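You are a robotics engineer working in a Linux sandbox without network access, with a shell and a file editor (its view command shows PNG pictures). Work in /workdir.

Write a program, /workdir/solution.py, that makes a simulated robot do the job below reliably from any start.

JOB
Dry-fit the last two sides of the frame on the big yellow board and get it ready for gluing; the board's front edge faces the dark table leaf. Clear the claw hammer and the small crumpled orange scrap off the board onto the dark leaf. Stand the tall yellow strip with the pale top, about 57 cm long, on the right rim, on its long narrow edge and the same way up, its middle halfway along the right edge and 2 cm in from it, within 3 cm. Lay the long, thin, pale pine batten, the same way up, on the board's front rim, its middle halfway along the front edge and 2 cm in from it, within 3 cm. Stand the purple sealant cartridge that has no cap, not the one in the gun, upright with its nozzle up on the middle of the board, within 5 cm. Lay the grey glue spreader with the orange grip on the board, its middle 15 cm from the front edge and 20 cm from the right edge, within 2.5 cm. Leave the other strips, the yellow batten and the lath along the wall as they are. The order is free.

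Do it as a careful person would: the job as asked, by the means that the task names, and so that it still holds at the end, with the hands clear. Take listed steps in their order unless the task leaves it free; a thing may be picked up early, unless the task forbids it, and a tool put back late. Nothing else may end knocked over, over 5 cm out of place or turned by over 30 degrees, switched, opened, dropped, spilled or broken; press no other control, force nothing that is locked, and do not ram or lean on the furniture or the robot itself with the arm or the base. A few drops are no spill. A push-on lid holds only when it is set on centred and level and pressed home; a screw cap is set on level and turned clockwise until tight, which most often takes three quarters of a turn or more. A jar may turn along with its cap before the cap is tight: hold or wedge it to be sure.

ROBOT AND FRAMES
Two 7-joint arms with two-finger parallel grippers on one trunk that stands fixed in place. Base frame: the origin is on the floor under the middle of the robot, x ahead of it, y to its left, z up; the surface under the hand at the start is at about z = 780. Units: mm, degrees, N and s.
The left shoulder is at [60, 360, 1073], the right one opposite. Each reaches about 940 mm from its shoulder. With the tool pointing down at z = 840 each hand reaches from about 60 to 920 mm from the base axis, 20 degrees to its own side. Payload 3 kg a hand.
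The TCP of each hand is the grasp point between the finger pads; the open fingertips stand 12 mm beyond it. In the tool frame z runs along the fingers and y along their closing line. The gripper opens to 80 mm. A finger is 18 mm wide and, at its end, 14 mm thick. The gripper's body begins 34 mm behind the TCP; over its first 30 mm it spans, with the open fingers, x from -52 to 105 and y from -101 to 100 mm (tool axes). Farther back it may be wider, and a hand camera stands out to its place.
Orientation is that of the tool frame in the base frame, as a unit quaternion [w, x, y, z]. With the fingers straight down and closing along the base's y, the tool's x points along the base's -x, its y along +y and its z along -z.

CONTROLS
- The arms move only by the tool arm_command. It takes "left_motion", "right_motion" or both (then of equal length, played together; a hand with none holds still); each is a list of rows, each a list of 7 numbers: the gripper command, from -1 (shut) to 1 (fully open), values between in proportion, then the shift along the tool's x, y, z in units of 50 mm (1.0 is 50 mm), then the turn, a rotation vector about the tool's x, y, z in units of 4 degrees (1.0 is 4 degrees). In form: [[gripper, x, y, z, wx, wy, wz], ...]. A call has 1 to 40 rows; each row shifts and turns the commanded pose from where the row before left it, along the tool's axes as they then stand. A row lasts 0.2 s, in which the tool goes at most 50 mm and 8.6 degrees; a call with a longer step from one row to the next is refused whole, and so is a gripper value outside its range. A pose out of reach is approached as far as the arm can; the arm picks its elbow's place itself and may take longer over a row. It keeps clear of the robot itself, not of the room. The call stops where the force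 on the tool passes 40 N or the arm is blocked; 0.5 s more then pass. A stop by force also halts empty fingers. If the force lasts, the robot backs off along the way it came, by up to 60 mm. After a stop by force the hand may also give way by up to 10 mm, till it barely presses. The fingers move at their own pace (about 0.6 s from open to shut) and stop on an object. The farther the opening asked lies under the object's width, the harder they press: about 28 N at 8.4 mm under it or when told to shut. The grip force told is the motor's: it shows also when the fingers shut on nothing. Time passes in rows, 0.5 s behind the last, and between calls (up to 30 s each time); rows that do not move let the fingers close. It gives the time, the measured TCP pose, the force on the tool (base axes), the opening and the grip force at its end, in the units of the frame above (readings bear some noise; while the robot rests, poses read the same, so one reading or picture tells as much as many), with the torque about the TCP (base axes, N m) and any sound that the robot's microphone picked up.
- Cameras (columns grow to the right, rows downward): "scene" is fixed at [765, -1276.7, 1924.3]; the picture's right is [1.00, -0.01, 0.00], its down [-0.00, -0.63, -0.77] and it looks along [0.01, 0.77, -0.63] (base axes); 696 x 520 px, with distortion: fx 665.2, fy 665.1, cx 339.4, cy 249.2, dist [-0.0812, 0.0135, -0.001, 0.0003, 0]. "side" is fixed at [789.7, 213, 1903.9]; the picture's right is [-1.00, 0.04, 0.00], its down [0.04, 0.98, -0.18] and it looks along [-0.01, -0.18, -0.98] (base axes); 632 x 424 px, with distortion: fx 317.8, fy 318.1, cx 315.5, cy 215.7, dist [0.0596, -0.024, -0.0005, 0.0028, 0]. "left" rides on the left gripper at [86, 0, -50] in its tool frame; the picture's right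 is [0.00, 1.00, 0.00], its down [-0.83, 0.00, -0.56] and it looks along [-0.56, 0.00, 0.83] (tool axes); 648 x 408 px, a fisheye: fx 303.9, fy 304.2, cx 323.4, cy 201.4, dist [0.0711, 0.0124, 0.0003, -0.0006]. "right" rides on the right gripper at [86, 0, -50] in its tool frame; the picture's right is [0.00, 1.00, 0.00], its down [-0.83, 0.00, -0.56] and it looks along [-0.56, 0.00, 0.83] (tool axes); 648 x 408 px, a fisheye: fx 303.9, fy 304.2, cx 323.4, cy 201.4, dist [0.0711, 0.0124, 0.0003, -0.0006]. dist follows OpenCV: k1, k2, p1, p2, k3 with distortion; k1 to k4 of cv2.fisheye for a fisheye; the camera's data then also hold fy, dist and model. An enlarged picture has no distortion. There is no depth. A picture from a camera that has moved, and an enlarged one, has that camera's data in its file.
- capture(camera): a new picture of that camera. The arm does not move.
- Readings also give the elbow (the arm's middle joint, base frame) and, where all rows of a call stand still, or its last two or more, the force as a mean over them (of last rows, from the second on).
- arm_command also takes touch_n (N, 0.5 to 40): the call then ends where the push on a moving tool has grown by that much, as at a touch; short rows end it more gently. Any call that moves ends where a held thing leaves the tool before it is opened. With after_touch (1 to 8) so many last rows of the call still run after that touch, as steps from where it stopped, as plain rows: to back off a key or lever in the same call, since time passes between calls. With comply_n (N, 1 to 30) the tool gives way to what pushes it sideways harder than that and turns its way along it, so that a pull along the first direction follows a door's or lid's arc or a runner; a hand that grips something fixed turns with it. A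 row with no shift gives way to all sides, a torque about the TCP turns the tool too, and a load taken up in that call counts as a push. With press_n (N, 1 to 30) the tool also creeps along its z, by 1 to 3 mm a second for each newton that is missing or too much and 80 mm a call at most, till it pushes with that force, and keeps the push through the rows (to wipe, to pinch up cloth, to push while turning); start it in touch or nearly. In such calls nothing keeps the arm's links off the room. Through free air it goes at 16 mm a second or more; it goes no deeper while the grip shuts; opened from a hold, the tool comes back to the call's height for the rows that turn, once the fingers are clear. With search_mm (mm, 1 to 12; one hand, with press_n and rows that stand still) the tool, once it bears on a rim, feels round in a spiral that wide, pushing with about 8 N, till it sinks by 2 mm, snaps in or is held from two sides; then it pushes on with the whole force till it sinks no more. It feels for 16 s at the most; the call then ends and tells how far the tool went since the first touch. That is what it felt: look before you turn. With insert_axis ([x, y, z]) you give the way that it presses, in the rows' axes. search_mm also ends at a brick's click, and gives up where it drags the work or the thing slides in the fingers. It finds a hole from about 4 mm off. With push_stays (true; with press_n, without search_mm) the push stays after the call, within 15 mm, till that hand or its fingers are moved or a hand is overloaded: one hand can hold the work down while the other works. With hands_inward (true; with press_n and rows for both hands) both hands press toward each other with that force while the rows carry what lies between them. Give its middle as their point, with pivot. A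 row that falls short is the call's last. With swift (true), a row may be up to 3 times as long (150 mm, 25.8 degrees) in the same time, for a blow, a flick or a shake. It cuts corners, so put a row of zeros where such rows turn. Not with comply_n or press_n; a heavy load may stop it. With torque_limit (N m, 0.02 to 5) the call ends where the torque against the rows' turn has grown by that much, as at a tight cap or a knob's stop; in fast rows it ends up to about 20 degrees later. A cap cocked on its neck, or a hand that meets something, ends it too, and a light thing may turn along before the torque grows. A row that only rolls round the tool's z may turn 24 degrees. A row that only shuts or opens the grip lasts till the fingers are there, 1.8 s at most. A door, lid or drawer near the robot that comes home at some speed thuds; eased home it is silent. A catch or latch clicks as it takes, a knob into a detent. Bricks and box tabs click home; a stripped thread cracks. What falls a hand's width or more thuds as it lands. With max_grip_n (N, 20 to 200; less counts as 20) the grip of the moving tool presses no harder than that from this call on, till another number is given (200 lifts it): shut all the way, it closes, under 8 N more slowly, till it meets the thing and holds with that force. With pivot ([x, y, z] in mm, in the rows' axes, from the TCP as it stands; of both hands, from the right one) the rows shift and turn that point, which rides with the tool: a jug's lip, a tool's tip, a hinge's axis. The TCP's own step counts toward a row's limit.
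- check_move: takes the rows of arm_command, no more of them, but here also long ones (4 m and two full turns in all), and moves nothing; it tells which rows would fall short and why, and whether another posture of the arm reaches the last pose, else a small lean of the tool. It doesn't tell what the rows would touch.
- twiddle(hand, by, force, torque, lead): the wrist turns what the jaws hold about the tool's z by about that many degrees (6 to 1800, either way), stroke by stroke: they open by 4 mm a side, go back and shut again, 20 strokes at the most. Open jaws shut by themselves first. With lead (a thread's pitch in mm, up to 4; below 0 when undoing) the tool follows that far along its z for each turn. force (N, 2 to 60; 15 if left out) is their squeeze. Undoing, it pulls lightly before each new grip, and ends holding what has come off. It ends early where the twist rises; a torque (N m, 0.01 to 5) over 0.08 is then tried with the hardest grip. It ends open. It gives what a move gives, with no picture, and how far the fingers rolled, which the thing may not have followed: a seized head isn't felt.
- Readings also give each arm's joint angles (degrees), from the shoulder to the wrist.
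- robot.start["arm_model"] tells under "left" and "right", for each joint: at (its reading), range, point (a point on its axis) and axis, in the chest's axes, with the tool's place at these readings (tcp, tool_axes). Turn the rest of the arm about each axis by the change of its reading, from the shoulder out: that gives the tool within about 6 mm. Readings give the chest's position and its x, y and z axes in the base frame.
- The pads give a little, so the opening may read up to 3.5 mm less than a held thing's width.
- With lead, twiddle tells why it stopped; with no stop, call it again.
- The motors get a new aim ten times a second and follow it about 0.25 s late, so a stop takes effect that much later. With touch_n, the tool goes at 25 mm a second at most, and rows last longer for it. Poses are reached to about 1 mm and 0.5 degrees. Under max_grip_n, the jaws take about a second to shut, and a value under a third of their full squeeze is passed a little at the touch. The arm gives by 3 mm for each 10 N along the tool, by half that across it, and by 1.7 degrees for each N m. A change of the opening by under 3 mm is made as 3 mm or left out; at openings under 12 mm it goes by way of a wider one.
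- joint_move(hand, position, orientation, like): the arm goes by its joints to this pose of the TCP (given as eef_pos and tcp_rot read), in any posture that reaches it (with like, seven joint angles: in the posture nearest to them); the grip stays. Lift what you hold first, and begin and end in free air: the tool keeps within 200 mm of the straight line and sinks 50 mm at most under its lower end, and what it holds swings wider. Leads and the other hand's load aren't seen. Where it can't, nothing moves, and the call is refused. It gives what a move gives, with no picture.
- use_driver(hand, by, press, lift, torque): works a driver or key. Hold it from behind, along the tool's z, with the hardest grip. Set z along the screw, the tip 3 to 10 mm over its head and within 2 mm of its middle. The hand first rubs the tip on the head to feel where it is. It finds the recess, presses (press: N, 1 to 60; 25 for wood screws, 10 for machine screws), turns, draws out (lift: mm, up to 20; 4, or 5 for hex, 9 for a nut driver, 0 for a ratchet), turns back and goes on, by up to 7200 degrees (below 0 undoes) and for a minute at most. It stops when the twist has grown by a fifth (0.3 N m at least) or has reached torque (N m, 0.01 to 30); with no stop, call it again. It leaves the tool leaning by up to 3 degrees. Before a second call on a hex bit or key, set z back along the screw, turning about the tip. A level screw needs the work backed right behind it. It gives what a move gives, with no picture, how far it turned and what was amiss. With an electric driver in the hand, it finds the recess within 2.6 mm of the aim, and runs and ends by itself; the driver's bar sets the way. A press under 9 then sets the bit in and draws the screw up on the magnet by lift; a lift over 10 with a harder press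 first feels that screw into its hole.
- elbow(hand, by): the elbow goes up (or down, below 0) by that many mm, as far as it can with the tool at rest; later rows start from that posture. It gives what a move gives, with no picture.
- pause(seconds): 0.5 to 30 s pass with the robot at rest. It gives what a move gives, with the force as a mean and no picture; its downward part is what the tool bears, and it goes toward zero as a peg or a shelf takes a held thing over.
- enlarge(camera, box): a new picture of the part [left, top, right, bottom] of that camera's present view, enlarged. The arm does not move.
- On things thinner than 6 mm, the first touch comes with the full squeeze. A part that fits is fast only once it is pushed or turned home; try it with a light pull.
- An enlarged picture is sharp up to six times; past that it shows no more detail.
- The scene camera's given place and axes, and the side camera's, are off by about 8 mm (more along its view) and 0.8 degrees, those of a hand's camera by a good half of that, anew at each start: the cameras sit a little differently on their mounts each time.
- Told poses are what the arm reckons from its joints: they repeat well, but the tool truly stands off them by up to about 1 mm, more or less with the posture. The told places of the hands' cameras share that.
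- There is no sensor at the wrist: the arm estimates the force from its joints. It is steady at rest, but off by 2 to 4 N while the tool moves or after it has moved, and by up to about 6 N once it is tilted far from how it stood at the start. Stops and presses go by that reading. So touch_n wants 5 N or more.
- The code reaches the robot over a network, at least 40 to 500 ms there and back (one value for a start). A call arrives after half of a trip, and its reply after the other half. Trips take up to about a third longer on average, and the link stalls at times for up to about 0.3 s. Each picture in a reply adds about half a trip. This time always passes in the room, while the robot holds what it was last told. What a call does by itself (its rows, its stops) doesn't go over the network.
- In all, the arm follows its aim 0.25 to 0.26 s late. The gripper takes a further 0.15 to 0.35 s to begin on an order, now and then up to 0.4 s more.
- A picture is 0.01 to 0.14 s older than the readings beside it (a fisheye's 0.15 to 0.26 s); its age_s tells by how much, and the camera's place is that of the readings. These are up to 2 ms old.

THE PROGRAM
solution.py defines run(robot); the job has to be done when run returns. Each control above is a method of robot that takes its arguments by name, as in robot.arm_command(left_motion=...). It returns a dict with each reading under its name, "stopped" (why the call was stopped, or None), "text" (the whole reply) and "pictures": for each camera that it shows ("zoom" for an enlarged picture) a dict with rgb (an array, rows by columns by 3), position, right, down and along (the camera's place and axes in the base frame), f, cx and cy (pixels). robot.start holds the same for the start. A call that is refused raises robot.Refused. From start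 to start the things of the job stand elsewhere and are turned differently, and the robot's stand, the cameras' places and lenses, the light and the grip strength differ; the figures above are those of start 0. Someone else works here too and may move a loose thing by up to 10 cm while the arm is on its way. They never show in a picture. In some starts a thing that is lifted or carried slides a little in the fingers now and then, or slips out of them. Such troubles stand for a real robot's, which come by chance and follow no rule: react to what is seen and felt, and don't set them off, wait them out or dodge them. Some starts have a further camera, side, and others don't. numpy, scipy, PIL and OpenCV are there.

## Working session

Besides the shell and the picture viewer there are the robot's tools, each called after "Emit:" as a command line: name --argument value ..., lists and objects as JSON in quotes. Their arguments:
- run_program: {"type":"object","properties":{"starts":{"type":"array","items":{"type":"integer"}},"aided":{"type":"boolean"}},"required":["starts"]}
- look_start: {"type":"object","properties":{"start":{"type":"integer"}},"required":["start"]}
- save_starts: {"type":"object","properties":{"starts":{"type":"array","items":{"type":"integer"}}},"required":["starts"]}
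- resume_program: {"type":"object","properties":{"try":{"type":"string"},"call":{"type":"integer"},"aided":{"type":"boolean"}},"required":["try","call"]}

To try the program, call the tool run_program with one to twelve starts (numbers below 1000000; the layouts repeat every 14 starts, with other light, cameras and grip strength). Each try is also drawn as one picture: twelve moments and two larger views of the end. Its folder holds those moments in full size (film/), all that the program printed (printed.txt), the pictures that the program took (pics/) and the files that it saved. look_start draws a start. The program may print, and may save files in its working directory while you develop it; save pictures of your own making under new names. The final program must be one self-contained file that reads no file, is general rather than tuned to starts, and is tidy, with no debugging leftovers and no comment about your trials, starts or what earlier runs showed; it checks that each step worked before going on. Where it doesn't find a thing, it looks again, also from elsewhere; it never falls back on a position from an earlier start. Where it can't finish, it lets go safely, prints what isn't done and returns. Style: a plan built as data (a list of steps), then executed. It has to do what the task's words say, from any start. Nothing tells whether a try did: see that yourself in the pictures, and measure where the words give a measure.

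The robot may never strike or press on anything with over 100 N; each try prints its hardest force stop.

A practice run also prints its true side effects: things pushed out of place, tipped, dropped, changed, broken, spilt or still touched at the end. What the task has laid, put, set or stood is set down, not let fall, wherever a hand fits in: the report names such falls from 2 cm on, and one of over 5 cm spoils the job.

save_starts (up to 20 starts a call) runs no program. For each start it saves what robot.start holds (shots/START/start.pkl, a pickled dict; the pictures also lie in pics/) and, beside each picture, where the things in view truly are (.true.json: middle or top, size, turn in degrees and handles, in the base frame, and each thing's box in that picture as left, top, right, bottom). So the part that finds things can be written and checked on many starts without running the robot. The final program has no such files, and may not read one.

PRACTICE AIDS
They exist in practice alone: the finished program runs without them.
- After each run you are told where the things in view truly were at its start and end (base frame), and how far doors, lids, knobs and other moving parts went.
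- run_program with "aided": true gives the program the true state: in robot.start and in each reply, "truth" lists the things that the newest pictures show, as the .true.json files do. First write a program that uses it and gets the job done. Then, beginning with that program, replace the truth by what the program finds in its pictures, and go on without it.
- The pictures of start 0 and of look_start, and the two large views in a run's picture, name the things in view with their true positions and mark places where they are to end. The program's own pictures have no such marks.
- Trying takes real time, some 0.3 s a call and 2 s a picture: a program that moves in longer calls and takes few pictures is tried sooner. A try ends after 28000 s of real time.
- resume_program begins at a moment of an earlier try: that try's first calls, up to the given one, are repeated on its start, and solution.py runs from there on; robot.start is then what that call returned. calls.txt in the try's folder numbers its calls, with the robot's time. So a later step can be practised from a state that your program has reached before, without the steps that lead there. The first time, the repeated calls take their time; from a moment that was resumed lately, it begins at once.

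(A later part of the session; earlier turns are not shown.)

```bash
cd /workdir/dev && ls -la && cat p1_head.py && cat p3_eyes.py
```

```text
total 144
drwxr-xr-x 3 agent agent  4096 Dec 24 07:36 .
drwxr-xr-x 8 agent agent  4096 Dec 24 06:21 ..
-rw-r--r-- 1 agent agent  2101 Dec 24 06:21 base.py
-rw-r--r-- 1 agent agent  1827 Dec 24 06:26 cam.py
-rw-r--r-- 1 agent agent   195 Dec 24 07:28 data.py
-rw-r--r-- 1 agent agent  1447 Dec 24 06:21 e1.py
-rw-r--r-- 1 agent agent  1295 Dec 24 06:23 e2.py
-rw-r--r-- 1 agent agent   705 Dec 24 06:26 e3.py
-rw-r--r-- 1 agent agent  1845 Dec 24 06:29 e4.py
-rw-r--r-- 1 agent agent  1519 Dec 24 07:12 fake.py
-rw-r--r-- 1 agent agent   106 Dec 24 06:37 mk_aided.sh
drwxr-xr-x 2 agent agent  4096 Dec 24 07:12 old
-rw-r--r-- 1 agent agent  8410 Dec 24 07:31 p1_head.py
-rw-r--r-- 1 agent agent  8058 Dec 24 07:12 p2_arms.py
-rw-r--r-- 1 agent agent  2662 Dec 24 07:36 p3_aided.py
-rw-r--r-- 1 agent agent 10388 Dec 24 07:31 p3_eyes.py
-rw-r--r-- 1 agent agent 13407 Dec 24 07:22 p4_plan.py
-rw-r--r-- 1 agent agent  6409 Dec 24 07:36 p5_job.py
-rw-r--r-- 1 agent agent   509 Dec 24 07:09 sheet.py
-rwxr-xr-x 1 agent agent   272 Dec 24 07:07 show.sh
-rw-r--r-- 1 agent agent   658 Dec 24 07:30 t1.py
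-rw-r--r-- 1 agent agent   709 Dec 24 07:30 t2.py
-rw-r--r-- 1 agent agent  1162 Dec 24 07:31 t3.py
-rw-r--r-- 1 agent agent   874 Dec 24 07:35 t4.py
-rw-r--r-- 1 agent agent   642 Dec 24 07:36 t5.py
-rw-r--r-- 1 agent agent  1240 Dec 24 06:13 truth.py
-rw-r--r-- 1 agent agent  2116 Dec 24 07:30 vis.py
"""Dry-fit the last two sides of the frame on the yellow board and get it ready for gluing.

PLAN lists the steps. Each step is a closed loop: look for the thing, stop if it is at its goal,
else choose a hand, a grip and a route, carry it there and look again. A thing that no one hand
can take all the way is set down on the dark leaf for the other hand. Units: mm, degrees, N.
"""
import functools
import itertools
from dataclasses import dataclass
from typing import NamedTuple

import cv2
import numpy as np
from scipy.optimize import least_squares
from scipy.spatial.transform import Rotation

TABLE_Z = 780.0
BOARD_Z = TABLE_Z + 4.0
BOARD_DEPTH, BOARD_WIDTH = 523.0, 801.0
FRONT, RIGHT = -BOARD_DEPTH / 2, -BOARD_WIDTH / 2     # edges in the board's frame
LEAF_WIDTH = 257.0
HANDS = ("left", "right")
SIDE = {"left": 1, "right": -1}


# ---------------------------------------------------------------- geometry

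def heading(angle):
    return np.array([np.cos(np.radians(angle)), np.sin(np.radians(angle))])


def bearing(vector):
    return float(np.degrees(np.arctan2(vector[1], vector[0])))


def wrap(angle, period=360.0):
    return (angle + period / 2) % period - period / 2


def unit(vector):
    return vector / max(np.linalg.norm(vector), 1e-9)


class Place(NamedTuple):
    """A frame on the table: its origin and the direction of its first axis."""
    x: float
    y: float
    yaw: float

    @property
    def xy(self):
        return np.array([self.x, self.y])

    @property
    def axes(self):
        return np.array([heading(self.yaw), heading(self.yaw + 90)])

    def to_base(self, points):
        return self.xy + np.asarray(points, float) @ self.axes

    def to_own(self, points):
        return (np.asarray(points, float) - self.xy) @ self.axes.T

    def at(self, u, v, turn=0.0):
        return Place(*self.to_base([u, v]), self.yaw + turn)


class Pose(NamedTuple):
    """A hand's TCP. With tilt 0 the fingers point down and the camera is on the side opposite to
    yaw; tilt leans the fingers toward yaw. Yaw is not wrapped: it tells how the wrist is wound."""
    x: float
    y: float
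    z: float
    yaw: float
    tilt: float

    @property
    def xyz(self):
        return np.array(self[:3])

    @property
    def rotation(self):
        (cy, sy), (ct, st) = heading(self.yaw), heading(self.tilt)
        return np.array([[-cy * ct, -sy, cy * st], [-sy * ct, cy, sy * st], [-st, 0.0, -ct]])

    def shifted(self, dx=0.0, dy=0.0, dz=0.0):
        return self._replace(x=self.x + dx, y=self.y + dy, z=self.z + dz)


def subdivide(poses, step, turn):
    """The poses after the first one, with more between them: at most step and turn apart."""
    fine = []
    for a, b in zip(poses, poses[1:]):
        change = np.subtract(b, a)
        count = int(np.ceil(max(np.linalg.norm(change[:3]) / step, np.hypot(*change[3:]) / turn, 1)))
        fine += [Pose(*(a + change * (i + 1) / count)) for i in range(count)]
    return fine


def gap(movers, obstacles):
    """Least room between columns (x, y, radius, bottom) and columns (x, y, radius, top)."""
    if not len(obstacles):
        return np.inf
    a, b = movers[:, None], obstacles[None]
    beside = np.hypot(a[..., 0] - b[..., 0], a[..., 1] - b[..., 1]) - a[..., 2] - b[..., 2]
    return float(np.maximum(beside, a[..., 3] - b[..., 3]).min())


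def bar(start, end, radius):
    """Discs (u, v, radius) that fill a bar."""
    count = int(np.hypot(*np.subtract(end, start)) / max(radius, 12)) + 2
    return [(*point, radius) for point in np.linspace(start, end, count)]


# ---------------------------------------------------------------- the things

PALE, DARK, PURPLE, ORANGE, COOL = (0, 0, 1), (-1, 0, 0), (0.3, -1, 0.7), (1, -1, 0), (-1, 0, 1)


class Part(NamedTuple):
    """A bar of a thing that stands out from both its sides in a mix of log red, green and blue."""
    tint: tuple
    contrast: float          # a modest contrast in that tint
    middle: tuple
    length: float
    width: float
    weight: float = 1.0
    across: bool = False


@dataclass(frozen=True, eq=False)
class Thing:
    """A thing as it lies, in its own frame; the fingers close across its first axis."""
    name: str
    discs: list              # its footprint
    height: float
    parts: tuple             # how it looks from above
    seen_at: float           # the height of those parts
    grip_at: tuple           # the best point to hold it
    grip_shifts: tuple       # other points along its axis, each with how much worse it is
    grip_z: float            # the TCP's height over its underside
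    tilts: tuple
    opening: float
    held: tuple              # the openings that mean it is held
    period: int = 360        # the turn after which it is the same again
    skews: tuple = (0,)      # how far the hand may be turned against it

    @property
    def extent(self):
        return max(np.hypot(u, v) + radius for u, v, radius in self.discs)

    def columns(self, place, z):
        discs = np.array(self.discs)
        return np.column_stack([place.to_base(discs[:, :2]), discs[:, 2], np.full(len(discs), z)])


HAMMER = Thing(
    "hammer", bar((-142, 0), (130, 0), 14) + bar((138, -50), (138, 45), 18), height=33,
    parts=(Part(DARK, 0.25, (-25, 0), 264, 23, 0.6), Part(PALE, 0.2, (141, 5), 100, 25, 0.4, across=True)), seen_at=20,
    grip_at=(88, 0), grip_shifts=((0, 0), (-12, 2), (10, 2), (-30, 6)), grip_z=15,
    tilts=(0, -15, 15, -30), opening=64, held=(14, 36))
SCRAP = Thing(
    "scrap", [(0, 0, 23)], height=10, parts=(), seen_at=6,
    grip_at=(0, 0), grip_shifts=((0, 0), (-5, 2), (5, 2), (-9, 5), (9, 5), (-13, 9), (13, 9)), grip_z=0,
    tilts=(0, -15, -25, -35, -40, -45), opening=60, held=(-5, 45), period=180,
    skews=(0, -15, 15, -30, 30, -45, 45, -65, 65, 90))
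STRIP = Thing(
    "strip", bar((-278, 0), (278, 0), 7), height=48,
    parts=(Part(PALE, 0.2, (0, 0), 570, 13),), seen_at=43,
    grip_at=(0, 0), grip_shifts=tuple((s, abs(s) / 10) for s in range(-50, 51, 10)), grip_z=28,
    tilts=(0, -10, -20), opening=50, held=(8, 18), period=180)
BATTEN = Thing(
    "batten", bar((-297, 0), (297, 0), 8), height=22,
    parts=(Part(PALE, 0.2, (0, 0), 610, 16),), seen_at=13,
    grip_at=(0, 0), grip_shifts=tuple((s, abs(s) / 20) for s in range(-180, 181, 20)), grip_z=14,
    tilts=(0, -12, -24), opening=50, held=(9, 20), period=180)
CARTRIDGE = Thing(
    "cartridge", bar((-87, 0), (87, 0), 24) + bar((115, 0), (200, 0), 8), height=47,
    parts=(Part(PURPLE, 0.06, (-2, 0), 216, 46, 0.75), Part((0.5, 0, 0.5), 0.1, (150, 0), 80, 13, 0.25)), seen_at=33,
    grip_at=(30, 0), grip_shifts=((0, 0), (15, 2), (30, 5), (45, 9)), grip_z=27,
    tilts=(0, -8, -15), opening=66, held=(40, 51))
SPREADER = Thing(
    "spreader", bar((-20, 24), (20, 24), 12) + bar((-12, -10), (12, -10), 25), height=14,
    parts=(Part(ORANGE, 0.12, (0, 23), 58, 22, 0.6), Part(COOL, 0.12, (0, -11), 58, 45, 0.4)), seen_at=9,
    grip_at=(0, 24), grip_shifts=((0, 0),), grip_z=16,
    tilts=(0, -15, 15, -30), opening=50, held=(12, 28))
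CARTRIDGE_BASE, CARTRIDGE_RADIUS, CARTRIDGE_LENGTH = -110.0, 23.5, 315.0


# ---------------------------------------------------------------- the plan

class OnLeaf(NamedTuple):
    """Anywhere on the dark leaf, best at this y of the base frame, turned in one of these ways."""
    y: float
    turns: tuple


class OnBoard(NamedTuple):
    """With its middle at a point of the board's frame; turn None leaves the direction free."""
    u: float
    v: float
    turn: float
    within: float


class Upright(NamedTuple):
    """Standing on its base at a point of the board's frame."""
    u: float
    v: float
    within: float


class Step(NamedTuple):
    text: str
    thing: Thing
    goal: tuple


ANY_TURN = tuple(range(0, 360, 30))
PLAN = [
    Step("clear the hammer onto the leaf", HAMMER, OnLeaf(420, (90, 270))),
    Step("take the cartridge away from the right rim", CARTRIDGE, OnLeaf(100, (270,))),
    Step("stand the strip on the right rim", STRIP, OnBoard(0, RIGHT + 24, 0, 14)),
    Step("clear the scrap onto the leaf", SCRAP, OnLeaf(690, ANY_TURN)),
    Step("lay the batten on the front rim", BATTEN, OnBoard(FRONT + 22, 0, 90, 15)),
    Step("lay the spreader on the board", SPREADER, OnBoard(FRONT + 150, RIGHT + 200, None, 12)),
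    Step("stand the cartridge on the middle of the board", CARTRIDGE, Upright(0, 0, 35)),
]


# ---------------------------------------------------------------- seeing

FINGER_BOXES = [((-12, 37, -10), (12, 58, 15)), ((-14, 40, -36), (14, 72, -6)), ((-21, 0, -70), (21, 104, -31))]


class Picture:
    """A camera's picture, with the camera's place put right by a shift and a turn in its own axes."""

    def __init__(self, shot, camera, correction):
        self.shot, self.camera = shot, camera
        self.told = np.array(shot["position"]), np.column_stack([shot["right"], shot["down"], shot["along"]])
        self.position, self.axes = self.corrected(correction)
        rgb = cv2.GaussianBlur(np.asarray(shot["rgb"], np.float32), (3, 3), 0.6)
        self.layers = np.dstack([np.log(rgb + 10), np.ones(rgb.shape[:2], np.float32)])

    def corrected(self, correction):
        position, axes = self.told
        return position + axes @ correction[:3], axes @ Rotation.from_rotvec(correction[3:], degrees=True).as_matrix()

    def pixels(self, points):
        """Column and row of base-frame points; far outside the picture for those out of view."""
        shot = self.shot
        x, y, z = np.moveaxis((points - self.position) @ self.axes, -1, 0)
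        k, off_axis = shot.get("dist", np.zeros(5)), np.hypot(x, y) + 1e-9
        angle = np.minimum(np.arctan2(off_axis, z), 1.4)
        if shot.get("model") == "fisheye":
            radius, limit = angle * np.polyval([*k[3::-1], 1], angle ** 2), 1.08
        else:
            radius, limit = np.tan(angle) * np.polyval([k[4], k[1], k[0], 1], np.tan(angle) ** 2), 0.93
        pixels = np.stack([shot["cx"] + shot["f"] * radius * x / off_axis,
                           shot["cy"] + shot.get("fy", shot["f"]) * radius * y / off_axis], -1)
        return pixels.astype(np.float32), angle < limit

    def hide_hand(self, position, rotation):
        """Marks the open fingers and the palm as not seen."""
        hidden = np.zeros(self.layers.shape[:2], np.uint8)
        for (low, high), side in itertools.product(FINGER_BOXES, (1, -1)):
            box = np.array(list(itertools.product(*np.linspace(low, high, 5).T))) * (1, side, 1)
            outline = cv2.convexHull(self.pixels(position + box @ rotation.T)[0])
            cv2.fillConvexPoly(hidden, outline.astype(np.int32), 1)
        self.layers[..., 3] = 1 - hidden

    def sample(self, points):
        """Log red, green and blue, and whether it is seen, for a grid of base-frame points."""
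        pixels, in_view = self.pixels(points)
        layers = cv2.remap(self.layers, pixels, None, cv2.INTER_LINEAR)
        layers[..., 3] = in_view & (layers[..., 3] > 0.99)
        return layers


def grid(frame, us, vs, z):
    """Base-frame points on a level grid of a frame: rows along its first axis."""
    xy = frame.to_base(np.stack(np.meshgrid(us, vs, indexing="ij"), -1))
    return np.dstack([xy, np.full(xy.shape[:2], z)])


def span(reach, step):
    return step * np.arange(-int(reach / step), int(reach / step) + 1)


def yellowness(layers):
    red, green, blue = np.moveaxis(layers[..., :3], -1, 0)
    return np.clip((green - blue - 0.15) / 0.3, 0, 1) * (red > green) * (red > np.log(80))


def rough_board(pictures, near, reach):
    """Where a rectangle of the board's size covers most yellow and has least of it around."""
    step, best = 6.0, (-np.inf, near)
    for turn in span(12, 1.5):
        frame = near.at(0, 0, turn)
        us, vs = span(reach - FRONT + 50, step), span(reach - RIGHT + 50, step)
        views = [picture.sample(grid(frame, us, vs, BOARD_Z)) for picture in pictures]
        yellow = np.max([yellowness(view) * view[..., 3] for view in views], 0).astype(np.float32)
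        inner, outer = (cv2.boxFilter(yellow, -1, (int((BOARD_WIDTH + rim) / step) | 1, int((BOARD_DEPTH + rim) / step) | 1),
                                      normalize=False, borderType=cv2.BORDER_CONSTANT) for rim in (0, 70))
        score = 2 * inner - outer
        i, j = np.unravel_index(score.argmax(), score.shape)
        if score[i, j] > best[0]:
            best = score[i, j], frame.at(us[i], vs[j])
    return best[1] if best[0] * step ** 2 > 0.15 * BOARD_DEPTH * BOARD_WIDTH else None


def edge_rays(picture, board):
    """Rays, in the camera's axes, to points of the board's front, back and right edges, each with
    that edge's outward direction and its distance from the middle."""
    found = []
    for turn, distance, half in ((180, -FRONT, -RIGHT), (0, -FRONT, -RIGHT), (-90, -RIGHT, -FRONT)):
        points = grid(board.at(0, 0, turn), distance + span(24, 0.5), span(half - 15, 3), BOARD_Z)
        layers = picture.sample(points)
        red, blue = np.exp(layers[..., 0]), np.exp(layers[..., 2])
        warmth = cv2.GaussianBlur(red - blue, (3, 0), 1, sigmaY=2)
        drop = -np.gradient(warmth, axis=0)
        for j, i in enumerate(drop[12:-12].argmax(0) + 12):
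            if layers[i - 12:i + 13, j, 3].all() and warmth[i - 12, j] > 60 and abs(warmth[i + 12, j]) < 30:
                found.append([*((points[i, j] - picture.position) @ picture.axes), *heading(turn), distance])
    return np.array(found).reshape(-1, 6)


def fit_board(pictures, board):
    """The board's place and each hand camera's correction that bring all views of its edges together."""
    rays = [edge_rays(picture, board) for picture in pictures]

    def unpack(values):
        return board.at(*values[:3]), dict(zip(HANDS, values[3:].reshape(2, 6)))

    def misfit(values):
        frame, corrections = unpack(values)
        misses = [values[3:] / np.tile([4, 4, 4, 0.4, 0.4, 0.4], 2) * 3]
        for picture, found in zip(pictures, rays):
            position, axes = picture.corrected(corrections[picture.camera])
            ways = found[:, :3] @ axes.T
            points = position[:2] + ways[:, :2] * (BOARD_Z - position[2]) / ways[:, 2:]
            miss = (frame.to_own(points) * found[:, 3:5]).sum(1) - found[:, 5]
            misses.append(miss / (1 + miss ** 2 / 2) ** 0.35)
        return np.concatenate(misses)

    fit = least_squares(misfit, np.zeros(15))
    DEBUG['fit'] = [len(r) for r in rays], np.abs(fit.fun[12:]).mean()
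    return unpack(fit.x)


def level_map(picture, frame, reach, step, z, hidden):
    """The picture laid flat at a height around a frame; the columns in hidden count as not seen."""
    ticks = span(reach, step)
    layers = picture.sample(grid(frame, ticks, ticks, z))
    seen, eye = np.ascontiguousarray(layers[..., 3]), picture.position
    for x, y, radius, top in hidden:
        for level in np.linspace(TABLE_Z, top, 3):
            scale = (eye[2] - z) / max(eye[2] - level, 20)
            u, v = frame.to_own(eye[:2] + scale * ((x, y) - eye[:2])) / step + len(ticks) // 2
            cv2.circle(seen, (round(v), round(u)), round((scale * radius + 3) / step), 0, -1)
    layers[..., 3] = seen
    return layers


def turned(layers, angle, rows, columns):
    """The middle of a level map in a frame that is turned by the angle against the map's."""
    (cosine, sine), middle = heading(angle), layers.shape[0] // 2
    turn = np.array([[cosine, sine], [-sine, cosine]])
    warp = np.column_stack([turn, middle - turn @ (columns, rows)])
    return cv2.warpAffine(layers, warp, (2 * columns + 1, 2 * rows + 1), flags=cv2.INTER_LINEAR | cv2.WARP_INVERSE_MAP)


def mean_along(image, size, axis):
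    """The mean over a window of any size, centred on each cell."""
    weights = np.clip(size / 2 + 0.5 - np.abs(span(size / 2 + 0.5, 1)), 0, 1)
    return cv2.filter2D(image, -1, np.expand_dims(weights / weights.sum(), 1 - axis), borderType=cv2.BORDER_CONSTANT)


def part_score(layers, part, step, any_colour):
    """For a thing at each cell of a map, how well this part of it shows; what is not seen counts nothing."""
    sideways = 0 if part.across else 1
    inner, outer = mean_along(layers, 0.8 * part.width / step, sideways), mean_along(layers, 5 / step, sideways)
    offset = round((part.width / 2 + 4.5) / step)
    contrast, seen = np.inf, inner[..., 3] > 0.99
    for side in (np.roll(outer, offset, sideways), np.roll(outer, -offset, sideways)):
        change = inner - side
        standing_out = change @ np.float32([*part.tint, 0])
        if any_colour:
            standing_out = np.maximum(standing_out, 2 * np.abs(change @ np.float32([1, 0, -1, 0])))
        contrast, seen = np.minimum(contrast, standing_out), seen & (side[..., 3] > 0.99)
    contrast = np.maximum(contrast, 0)
    votes = (contrast / (contrast + part.contrast) - 0.4) * seen
    score = mean_along(votes, part.length / step, 1 - sideways)
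    return part.weight * np.roll(score, [-round(offset / step) for offset in part.middle], (0, 1))


def match(thing, pictures, frame, reach, turns, step, hidden, bias, fine):
    """The best score of a thing within a reach (along, across) of a frame, and its place there."""
    extent = np.abs(np.array(thing.discs)[:, :2]).max(0) + 45
    rows, columns = ((extent + reach) / step).astype(int)
    size = min(np.hypot(*(extent + reach)), thing.extent + 25 + max(reach))
    maps = [level_map(picture, frame, size, step, TABLE_Z + thing.seen_at + 2, hidden) for picture in pictures]
    us, vs = span(reach[0], step), span(reach[1], step)
    window = np.ix_(rows + np.round(us / step).astype(int), columns + np.round(vs / step).astype(int))
    best = -np.inf, frame
    for turn in turns:
        views = [turned(layers, turn, rows, columns) for layers in maps]
        score = sum(part_score(view, part, step, fine and thing.period == 180) for view in views for part in thing.parts)
        score = score[window] + bias(grid(frame.at(0, 0, turn), us, vs, 0)[..., :2])
        i, j = np.unravel_index(score.argmax(), score.shape)
        if score[i, j] > best[0]:
            best = score[i, j], frame.at(0, 0, turn).at(us[i], vs[j])
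    return best


def find_shape(thing, pictures, frame, reach, hidden, bias):
    """Tries the thing's parts at every place and turn, coarsely and then finely."""
    width = min(part.width for part in thing.parts[:1])
    step, turn = min(width / 3.5, 6), min(np.degrees(0.45 * width / thing.extent), 10)
    score, place = match(thing, pictures, frame, (reach, reach), np.arange(0, thing.period, turn), step, hidden, bias, False)
    DEBUG['score'] = score
    if score < 0.1:
        return None
    return match(thing, pictures, place, (35, 8), span(turn, turn / 6), 1.0, hidden, bias, True)[1]
```

```bash
cd /workdir/dev && cat p2_arms.py && cat p5_job.py && cat p3_aided.py
```

```text
# ---------------------------------------------------------------- the arms

UPPER_ARM, FOREARM, FOREARM_BEND = 326.6, 392.8, 12.1
WRIST_BEHIND, WRIST_ASIDE = 207.0, 88.0
CAMERA_IN_TOOL = np.array([86.0, 0.0, -50.0])
TRAVEL_Z = TABLE_Z + 150
HAND_BALLS = np.array([(0, y, -55, 21) for y in range(-80, 81, 20)]
                      + [(-36, 0, -60, 19), (95, 0, -68, 21), (0, 0, -140, 46)], float)


class Trouble(Exception):
    """A move did not go as planned; the step looks again and starts over."""


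class Arms:
    """Moves the hands along lists of poses and tells which poses they can take."""

    def __init__(self, robot):
        self.robot = robot
        self.reading = robot.start
        self.opening = dict.fromkeys(HANDS, 80.0)
        self.shoulder, self.roll_range, self.aim = {}, {}, {}
        for hand in HANDS:
            model = robot.start["arm_model"][hand]
            self.shoulder[hand] = np.add(robot.start["chest position"], model["point"][0])
            self.roll_range[hand] = model["range"][6]
            roll = SIDE[hand] * self.reading[hand + "_joint angles"][6]
            self.aim[hand] = Pose(0, 0, 0, roll, 0)

    def width(self, hand):
        return self.reading[hand + "_width"]

    def _frame(self, hand):
        w, x, y, z = self.reading[hand + "_tcp_rot"]
        return np.array(self.reading[hand + "_eef_pos"]), Rotation.from_quat([x, y, z, w]).as_matrix()

    def pose(self, hand):
        position, rotation = self._frame(hand)
        last = self.aim[hand].yaw
        yaw = last + wrap(bearing(rotation[:, 1]) - 90 - last)
        return Pose(*position, yaw, bearing((-rotation[2, 2], -rotation[2, 0])))

    def outward(self, hand, xy):
        return bearing(np.asarray(xy) - self.shoulder[hand][:2])

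    def posture(self, hand, pose):
        """The wrist's place, how far it is from full stretch, and its bend and roll, elbow up."""
        rotation = pose.rotation
        axis = rotation[:, 2]
        behind = pose.xyz - WRIST_BEHIND * axis - self.shoulder[hand]
        forearm = out = unit(np.array([behind[0], behind[1], 0.0]))
        for _ in range(5):
            aside = unit(forearm - (forearm @ axis) * axis)
            wrist = behind - WRIST_ASIDE * (aside if aside @ out > -0.3 else -aside)
            span = np.linalg.norm(wrist)
            cosine = (span ** 2 + FOREARM ** 2 - UPPER_ARM ** 2) / (2 * span * FOREARM)
            dip = np.degrees(np.arccos(np.clip(cosine, -1, 1)) - np.arcsin(wrist[2] / span)) + FOREARM_BEND
            level, drop = heading(dip)
            forearm = np.array([*(level * unit(wrist[:2])), -drop])
        bend = np.degrees(np.arccos(np.clip(forearm @ axis, -1, 1))) * (1 if aside @ out > -0.3 else -1)
        wound = pose.yaw - bearing(out)
        roll = wound + wrap(-bearing((-aside @ rotation[:, 0], aside @ rotation[:, 1])) - wound)
        return wrist + self.shoulder[hand], UPPER_ARM + FOREARM - span, bend, SIDE[hand] * roll

    def windings(self, hand, pose, slack=8.0):
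        """The pose in each winding of the wrist that the arm can take with that much reach to spare."""
        if np.linalg.norm(pose.xyz - self.shoulder[hand]) > UPPER_ARM + FOREARM + WRIST_BEHIND + 20:
            return []
        _, spare, bend, roll = self.posture(hand, pose)
        low, high = self.roll_range[hand]
        return [pose._replace(yaw=pose.yaw + turn) for turn in (-720, -360, 0, 360, 720)
                if slack <= spare < 460 and 12 < bend < 150 and low + 12 < roll + SIDE[hand] * turn < high - 12]

    def can_take(self, hand, pose, slack=8.0):
        return pose in self.windings(hand, pose, slack)

    def columns(self, hand, pose, opening):
        """The fingers, hand and wrist as columns (x, y, radius, bottom)."""
        fingers = [(0, s * (opening / 2 + 7), 4, 9) for s in (-1, 1)]
        balls = np.vstack([fingers, HAND_BALLS])
        centres = np.vstack([pose.xyz + balls[:, :3] @ pose.rotation.T, self.posture(hand, pose)[0]])
        radii = np.append(balls[:, 3], 62)
        return np.column_stack([centres[:, :2], radii, centres[:, 2] - radii])

    def _rows(self, hand, poses, step, turn):
        position, rotation = self._frame(hand)
        grip = self.opening[hand] / 40 - 1
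        rows = []
        for pose in subdivide([self.pose(hand), *poses], step, turn):
            shift = rotation.T @ (pose.xyz - position)
            twist = Rotation.from_matrix(rotation.T @ pose.rotation).as_rotvec(degrees=True)
            rows.append([float(value) for value in (grip, *shift / 50, *twist / 4)])
            position, rotation = pose.xyz, pose.rotation
        return rows

    def confirms(self, hand, poses):
        """Whether the robot itself finds the whole way in reach."""
        try:
            reply = self.robot.check_move(**{hand + "_motion": self._rows(hand, poses, 900, 35)})
        except self.robot.Refused:
            return False
        if "fall short" in reply["text"]: print("   CHECK", reply["text"][:600])
        return "fall short" not in reply["text"]

    def _command(self, hand, rows, **options):
        try:
            self.reading = self.robot.arm_command(**{hand + "_motion": rows}, **options)
        except self.robot.Refused as refusal:
            raise Trouble(f"a move was refused: {refusal}") from None
        TRACE(self, hand)
        return self.reading["stopped"]

    def move(self, hand, *poses, step=45.0, turn=7.5, **options):
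        """Goes through the poses; returns why it stopped early, or None."""
        poses = subdivide([self.pose(hand), *poses], step * 0.9, turn * 0.9)
        for first in range(0, len(poses), 30):
            part = poses[first:first + 30]
            rows = self._rows(hand, part, step * 1.1, turn * 1.1)
            stopped = self._command(hand, rows[:40], **options)
            self.aim[hand] = min(part, key=lambda pose: self._miss(hand, pose))
            if stopped:
                return stopped
        return None

    def _miss(self, hand, pose):
        position, rotation = self._frame(hand)
        angle = np.degrees(Rotation.from_matrix(rotation.T @ pose.rotation).magnitude())
        return np.linalg.norm(position - pose.xyz) + 2 * angle

    def go(self, hand, *poses, **options):
        """A move that has to arrive."""
        stopped = self.move(hand, *poses, **options)
        if stopped or self._miss(hand, poses[-1]) > 15:
            raise Trouble(f"the {hand} hand did not arrive ({stopped or 'out of reach'})")

    def grip(self, hand, opening, **options):
        self.opening[hand] = float(np.clip(opening, 0, 80))
        self._command(hand, [[self.opening[hand] / 40 - 1, 0, 0, 0, 0, 0, 0]] * 3, **options)

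    def way_to(self, hand, goal):
        """Poses that take an empty hand up, over and down to the goal."""
        start = self.pose(hand)
        high = [pose._replace(z=max(pose.z, TRAVEL_Z)) for pose in (start, goal)]
        over = subdivide(high, 120, 40)
        return [self._eased(hand, pose) for pose in [high[0], *over[:-1]]] + [high[1], goal]

    def _eased(self, hand, pose):
        """A pose near this one that the arm can take."""
        out = heading(self.outward(hand, pose[:2]))
        for lean, shift in itertools.product((1.0, 0.6, 0.3, 0.0), (0, -20, 20, -50, 50, -100, 100)):
            eased = pose.shifted(*(shift * out))._replace(tilt=lean * pose.tilt)
            if self.can_take(hand, eased, 2.0):
                return eased
        return pose

    def travel(self, hand, goal):
        """Parks the other hand and takes this one to the goal."""
        self.park(HANDS[1 - HANDS.index(hand)])
        self.go(hand, *self.way_to(hand, goal))

    def park(self, hand):
        now = self.pose(hand)
        spot = self.shoulder[hand][:2] + (330, 290 * SIDE[hand])
        if np.linalg.norm(now.xyz[:2] - spot) > 30:
            out = self.outward(hand, spot)
            wound = np.clip(SIDE[hand] * (now.yaw - out), -180, 90)
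            self.go(hand, *self.way_to(hand, Pose(*spot, TABLE_Z + 280, out + SIDE[hand] * wound, 0)))


# ---------------------------------------------------------------- doing the job

class Job:
    TRIES = 9

    def __init__(self, robot):
        self.arms = Arms(robot)
        self.eyes = Eyes(robot)
        self.bench = None

    def view(self, hand, xy, yaws, height):
        """Takes the hand's camera over a point, as near as it gets, and a picture from there."""
        xy = np.array([xy[0], SIDE[hand] * max(SIDE[hand] * xy[1], -230)])
        out, now = self.arms.outward(hand, xy), self.arms.pose(hand)
        for back, yaw in itertools.product((0, 40, 80, 130, 190, 260, -40, -80, -130), yaws):
            camera = np.array([*(np.asarray(xy) - back * heading(out)), TABLE_Z + height])
            pose = Pose(0, 0, 0, yaw, -30)
            pose = pose.shifted(*(camera - pose.rotation @ CAMERA_IN_TOOL))
            poses = self.arms.windings(hand, pose, 15)
            if poses:
                self.arms.opening[hand] = 80.0
                try:
                    self.arms.travel(hand, min(poses, key=lambda p: abs(p.yaw - now.yaw)))
                except Trouble as trouble:
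                    print("  view:", trouble, np.round(poses[0]), np.round(self.arms.pose(hand)))
                return self.eyes.picture(hand)
        raise Trouble("no view of that place")

    def survey(self):
        board = self.eyes.rough_board()
        pictures = []
        for hand, views in (("left", [((-320, -200), 0, 360), ((0, 80), 180, 470)]),
                            ("right", [((-320, -380), 0, 360), ((0, -300), 180, 470)])):
            for point, turn, height in views:
                pictures.append(self.view(hand, board.to_base(point), [board.yaw + turn], height))
        self.bench = Bench(self.arms, *self.eyes.fit_board(board, pictures))
        for thing in (HAMMER, STRIP, BATTEN, CARTRIDGE, SPREADER, SCRAP):
            place = self.eyes.find(thing, pictures, self.bench)
            if place:
                self.bench.places[thing] = place

    def locate(self, thing, hand):
        place = self.bench.places[thing]
        now = self.arms.pose(hand).yaw
        yaws = [place.yaw + turn for turn in ((90, 270) if thing.extent > 100 else ANY_TURN)]
        yaws.sort(key=lambda yaw: abs(wrap(yaw - now)))
        picture = self.view(hand, place.xy, yaws, 260 + thing.extent / 2.5)
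        self.bench.places[thing] = self.eyes.find(thing, [picture], self.bench)

    def do(self, step):
        thing, goal, banned = step.thing, step.goal, set()
        for _ in range(self.TRIES):
            if self.bench.meets(thing, self.bench.places[thing], goal):
                return True
            for other in self.bench.in_the_way(thing, goal):
                self.do(Step("make room", other, OnLeaf(self.bench.places[other].y, ANY_TURN)))
            carry = self.approach(thing, goal, banned)
            if not carry:
                return False
            print("  carry", thing.name, round(carry.cost, 1), carry.hand, np.round(carry.pick).tolist(), len(carry.route), round(carry.route[0].z - carry.pick.z), np.round(carry.put).tolist())
            try:
                self.pick_up(thing, carry)
                self.bring(thing, carry)
                if carry.upright:
                    if self.eyes.standing([self.eyes.picture(carry.hand)]):
                        return True
            except Trouble as trouble:
                print("  trouble:", trouble)
                self.let_go(carry.hand)
            banned.clear()
            self.locate(thing, carry.hand)
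        return False

    def approach(self, thing, goal, banned):
        """Brings a hand over the thing; returns a carry that was chosen after a look from there."""
        arms, looked = self.arms, None
        for _ in range(8):
            carry = self.bench.choose(thing, goal, banned)
            if not carry:
                return None
            hand, pick = carry.hand, carry.pick
            if looked and looked.hand == hand and np.abs(np.subtract(looked.pick, pick)).max() < 25:
                if arms.confirms(hand, [pick, *carry.route, carry.put, *carry.away]):
                    return carry
                banned.add(carry.manner)
                continue
            arms.opening[hand] = 80.0
            arms.travel(hand, arms._eased(hand, pick.shifted(dz=100)))
            self.bench.places[thing] = self.eyes.find(thing, [self.eyes.picture(hand)], self.bench)
            looked = carry
        return None

    def pick_up(self, thing, carry):
        arms, hand, pick = self.arms, carry.hand, carry.pick
        arms.opening[hand] = thing.opening
        arms.go(hand, pick.shifted(dz=min(thing.height + 5, 35)), step=15)
        stopped = arms.move(hand, pick, touch_n=8)
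        print("  down", bool(stopped), np.round(arms.pose(hand).xyz - pick.xyz, 1))
        if arms.pose(hand).z > pick.z + 5:
            raise Trouble("the fingers met something")
        arms.grip(hand, 0)
        print("  width", arms.width(hand), arms.reading[hand + "_grip_force"])
        if not thing.held[0] < arms.width(hand) < thing.held[1]:
            raise Trouble("missed")

    def bring(self, thing, carry):
        arms, hand = self.arms, carry.hand
        arms.go(hand, carry.route[0], step=8)
        arms.go(hand, *carry.route[1:], step=20, turn=4)
        for _ in range(3):
            before = arms.pose(hand).z
            stopped = arms.move(hand, carry.put.shifted(dz=0 if thing is SCRAP else -14), touch_n=7)
            if arms.pose(hand).z < carry.put.z + 4 or arms.pose(hand).z > before - 2:
                break
        print("  put", bool(stopped), np.round(arms.pose(hand).xyz - carry.put.xyz, 1), arms.width(hand), arms.reading[hand + "_contact_force"])
        held = arms.width(hand)
        arms.grip(hand, held + 7)
        arms.grip(hand, 80 if carry.upright else held + 24)
        self.bench.places[thing] = carry.target
        arms.go(hand, *carry.away, step=25)

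    def let_go(self, hand):
        self.arms.grip(hand, 70)
        self.arms.move(hand, self.arms.pose(hand).shifted(dz=70))


def run(robot):
    job = Job(robot)
    try:
        job.survey()
        for step in PLAN:
            print(step.text, job.arms.reading["time_s"])
            if not job.do(step):
                print("  NOT DONE")
                break
        for hand in HANDS:
            job.arms.park(hand)
    finally:
        job.eyes.close()

import pickle, builtins
LOG = open('log.txt', 'w')
def print(*a): builtins.print(*a, file=LOG, flush=True)
NAMES = {'hammer': 'claw hammer', 'scrap': 'creased film scrap', 'strip': 'yellow frame strip', 'batten': 'thin pine batten', 'cartridge': 'sealant cartridge', 'spreader': 'plastic glue spreader'}
LAST = {}
def TRACE(arms, hand):
    r = arms.reading
    msg = ''
    for t in r.get('truth', []):
        if t['name'] in NAMES.values():
            s = (t['centre'], t.get('yaw'), t.get('tilt'))
            o = LAST.get(t['name'])
            if o and (np.abs(np.subtract(o[0], s[0])).max() > 1.5 or (s[1] is not None and (abs(wrap(o[1] - s[1])) > 1 or abs(o[2] - s[2]) > 0))):
                msg += ' [%s %s %s %s]' % (t['name'].split()[-1], [int(v) for v in s[0]], s[1], s[2])
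            LAST[t['name']] = s
    if msg or r['stopped']:
        print('    t=%.1f' % r['time_s'], hand, np.round(arms.pose(hand)).astype(int).tolist(), 'w', arms.width(hand), ('TOUCH' if 'as much as was asked' in r['stopped'] else r['stopped'][:200]) if r['stopped'] else '', msg)
class Eyes:
    def __init__(self, robot):
        self.robot = robot; self.T = {}; self.log = []; self.note(robot.start); self.nozzle = 176
        self.pics = [dict(p, camera=c, truth=dict(self.T)) for c, p in robot.start['pictures'].items()]
    def note(self, r):
        for t in r['truth']: self.T[t['name'] + ('' if 'centre' in t else ':top')] = t
    def picture(self, cam):
        r = self.robot.capture(camera=cam); self.note(r)
        self.pics.append(dict(r['pictures'][cam], camera=cam, truth=dict(self.T), index=len(self.pics)))
        return self.pics[-1]
    def rough_board(self):
        t = self.T['yellow board:top']; return Place(*t['top'][:2], t['yaw'] + 90)
    def fit_board(self, board, pictures):
        return board, -315.
    def standing(self, pictures):
        return self.T['sealant cartridge']['tilt'] < 5
    def find(self, thing, pictures, bench):
        t = self.T[NAMES[thing.name]]; c = np.array(t['centre'][:2]); near = bench.places.get(thing)
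        self.log.append((thing.name, [p['index'] for p in pictures], {k.name: tuple(v) for k, v in bench.places.items()}))
        if thing is SCRAP:
            k = np.array(t['own_corners'])[:, :2]; return Place(*c, bearing(k[3] - k[0] + k[2] - k[1]))
        if thing is CARTRIDGE:
            yaw = t['yaw'] - 90
            if near and abs(wrap(yaw - near.yaw)) > 90: yaw += 180
            return Place(*(c - 47.5 * heading(yaw)), yaw)
        return Place(*c, t['yaw']).at(0, 5 if thing is HAMMER else 0)
    def close(self):
        pickle.dump((self.pics, self.log), open('data.pkl', 'wb'))
```

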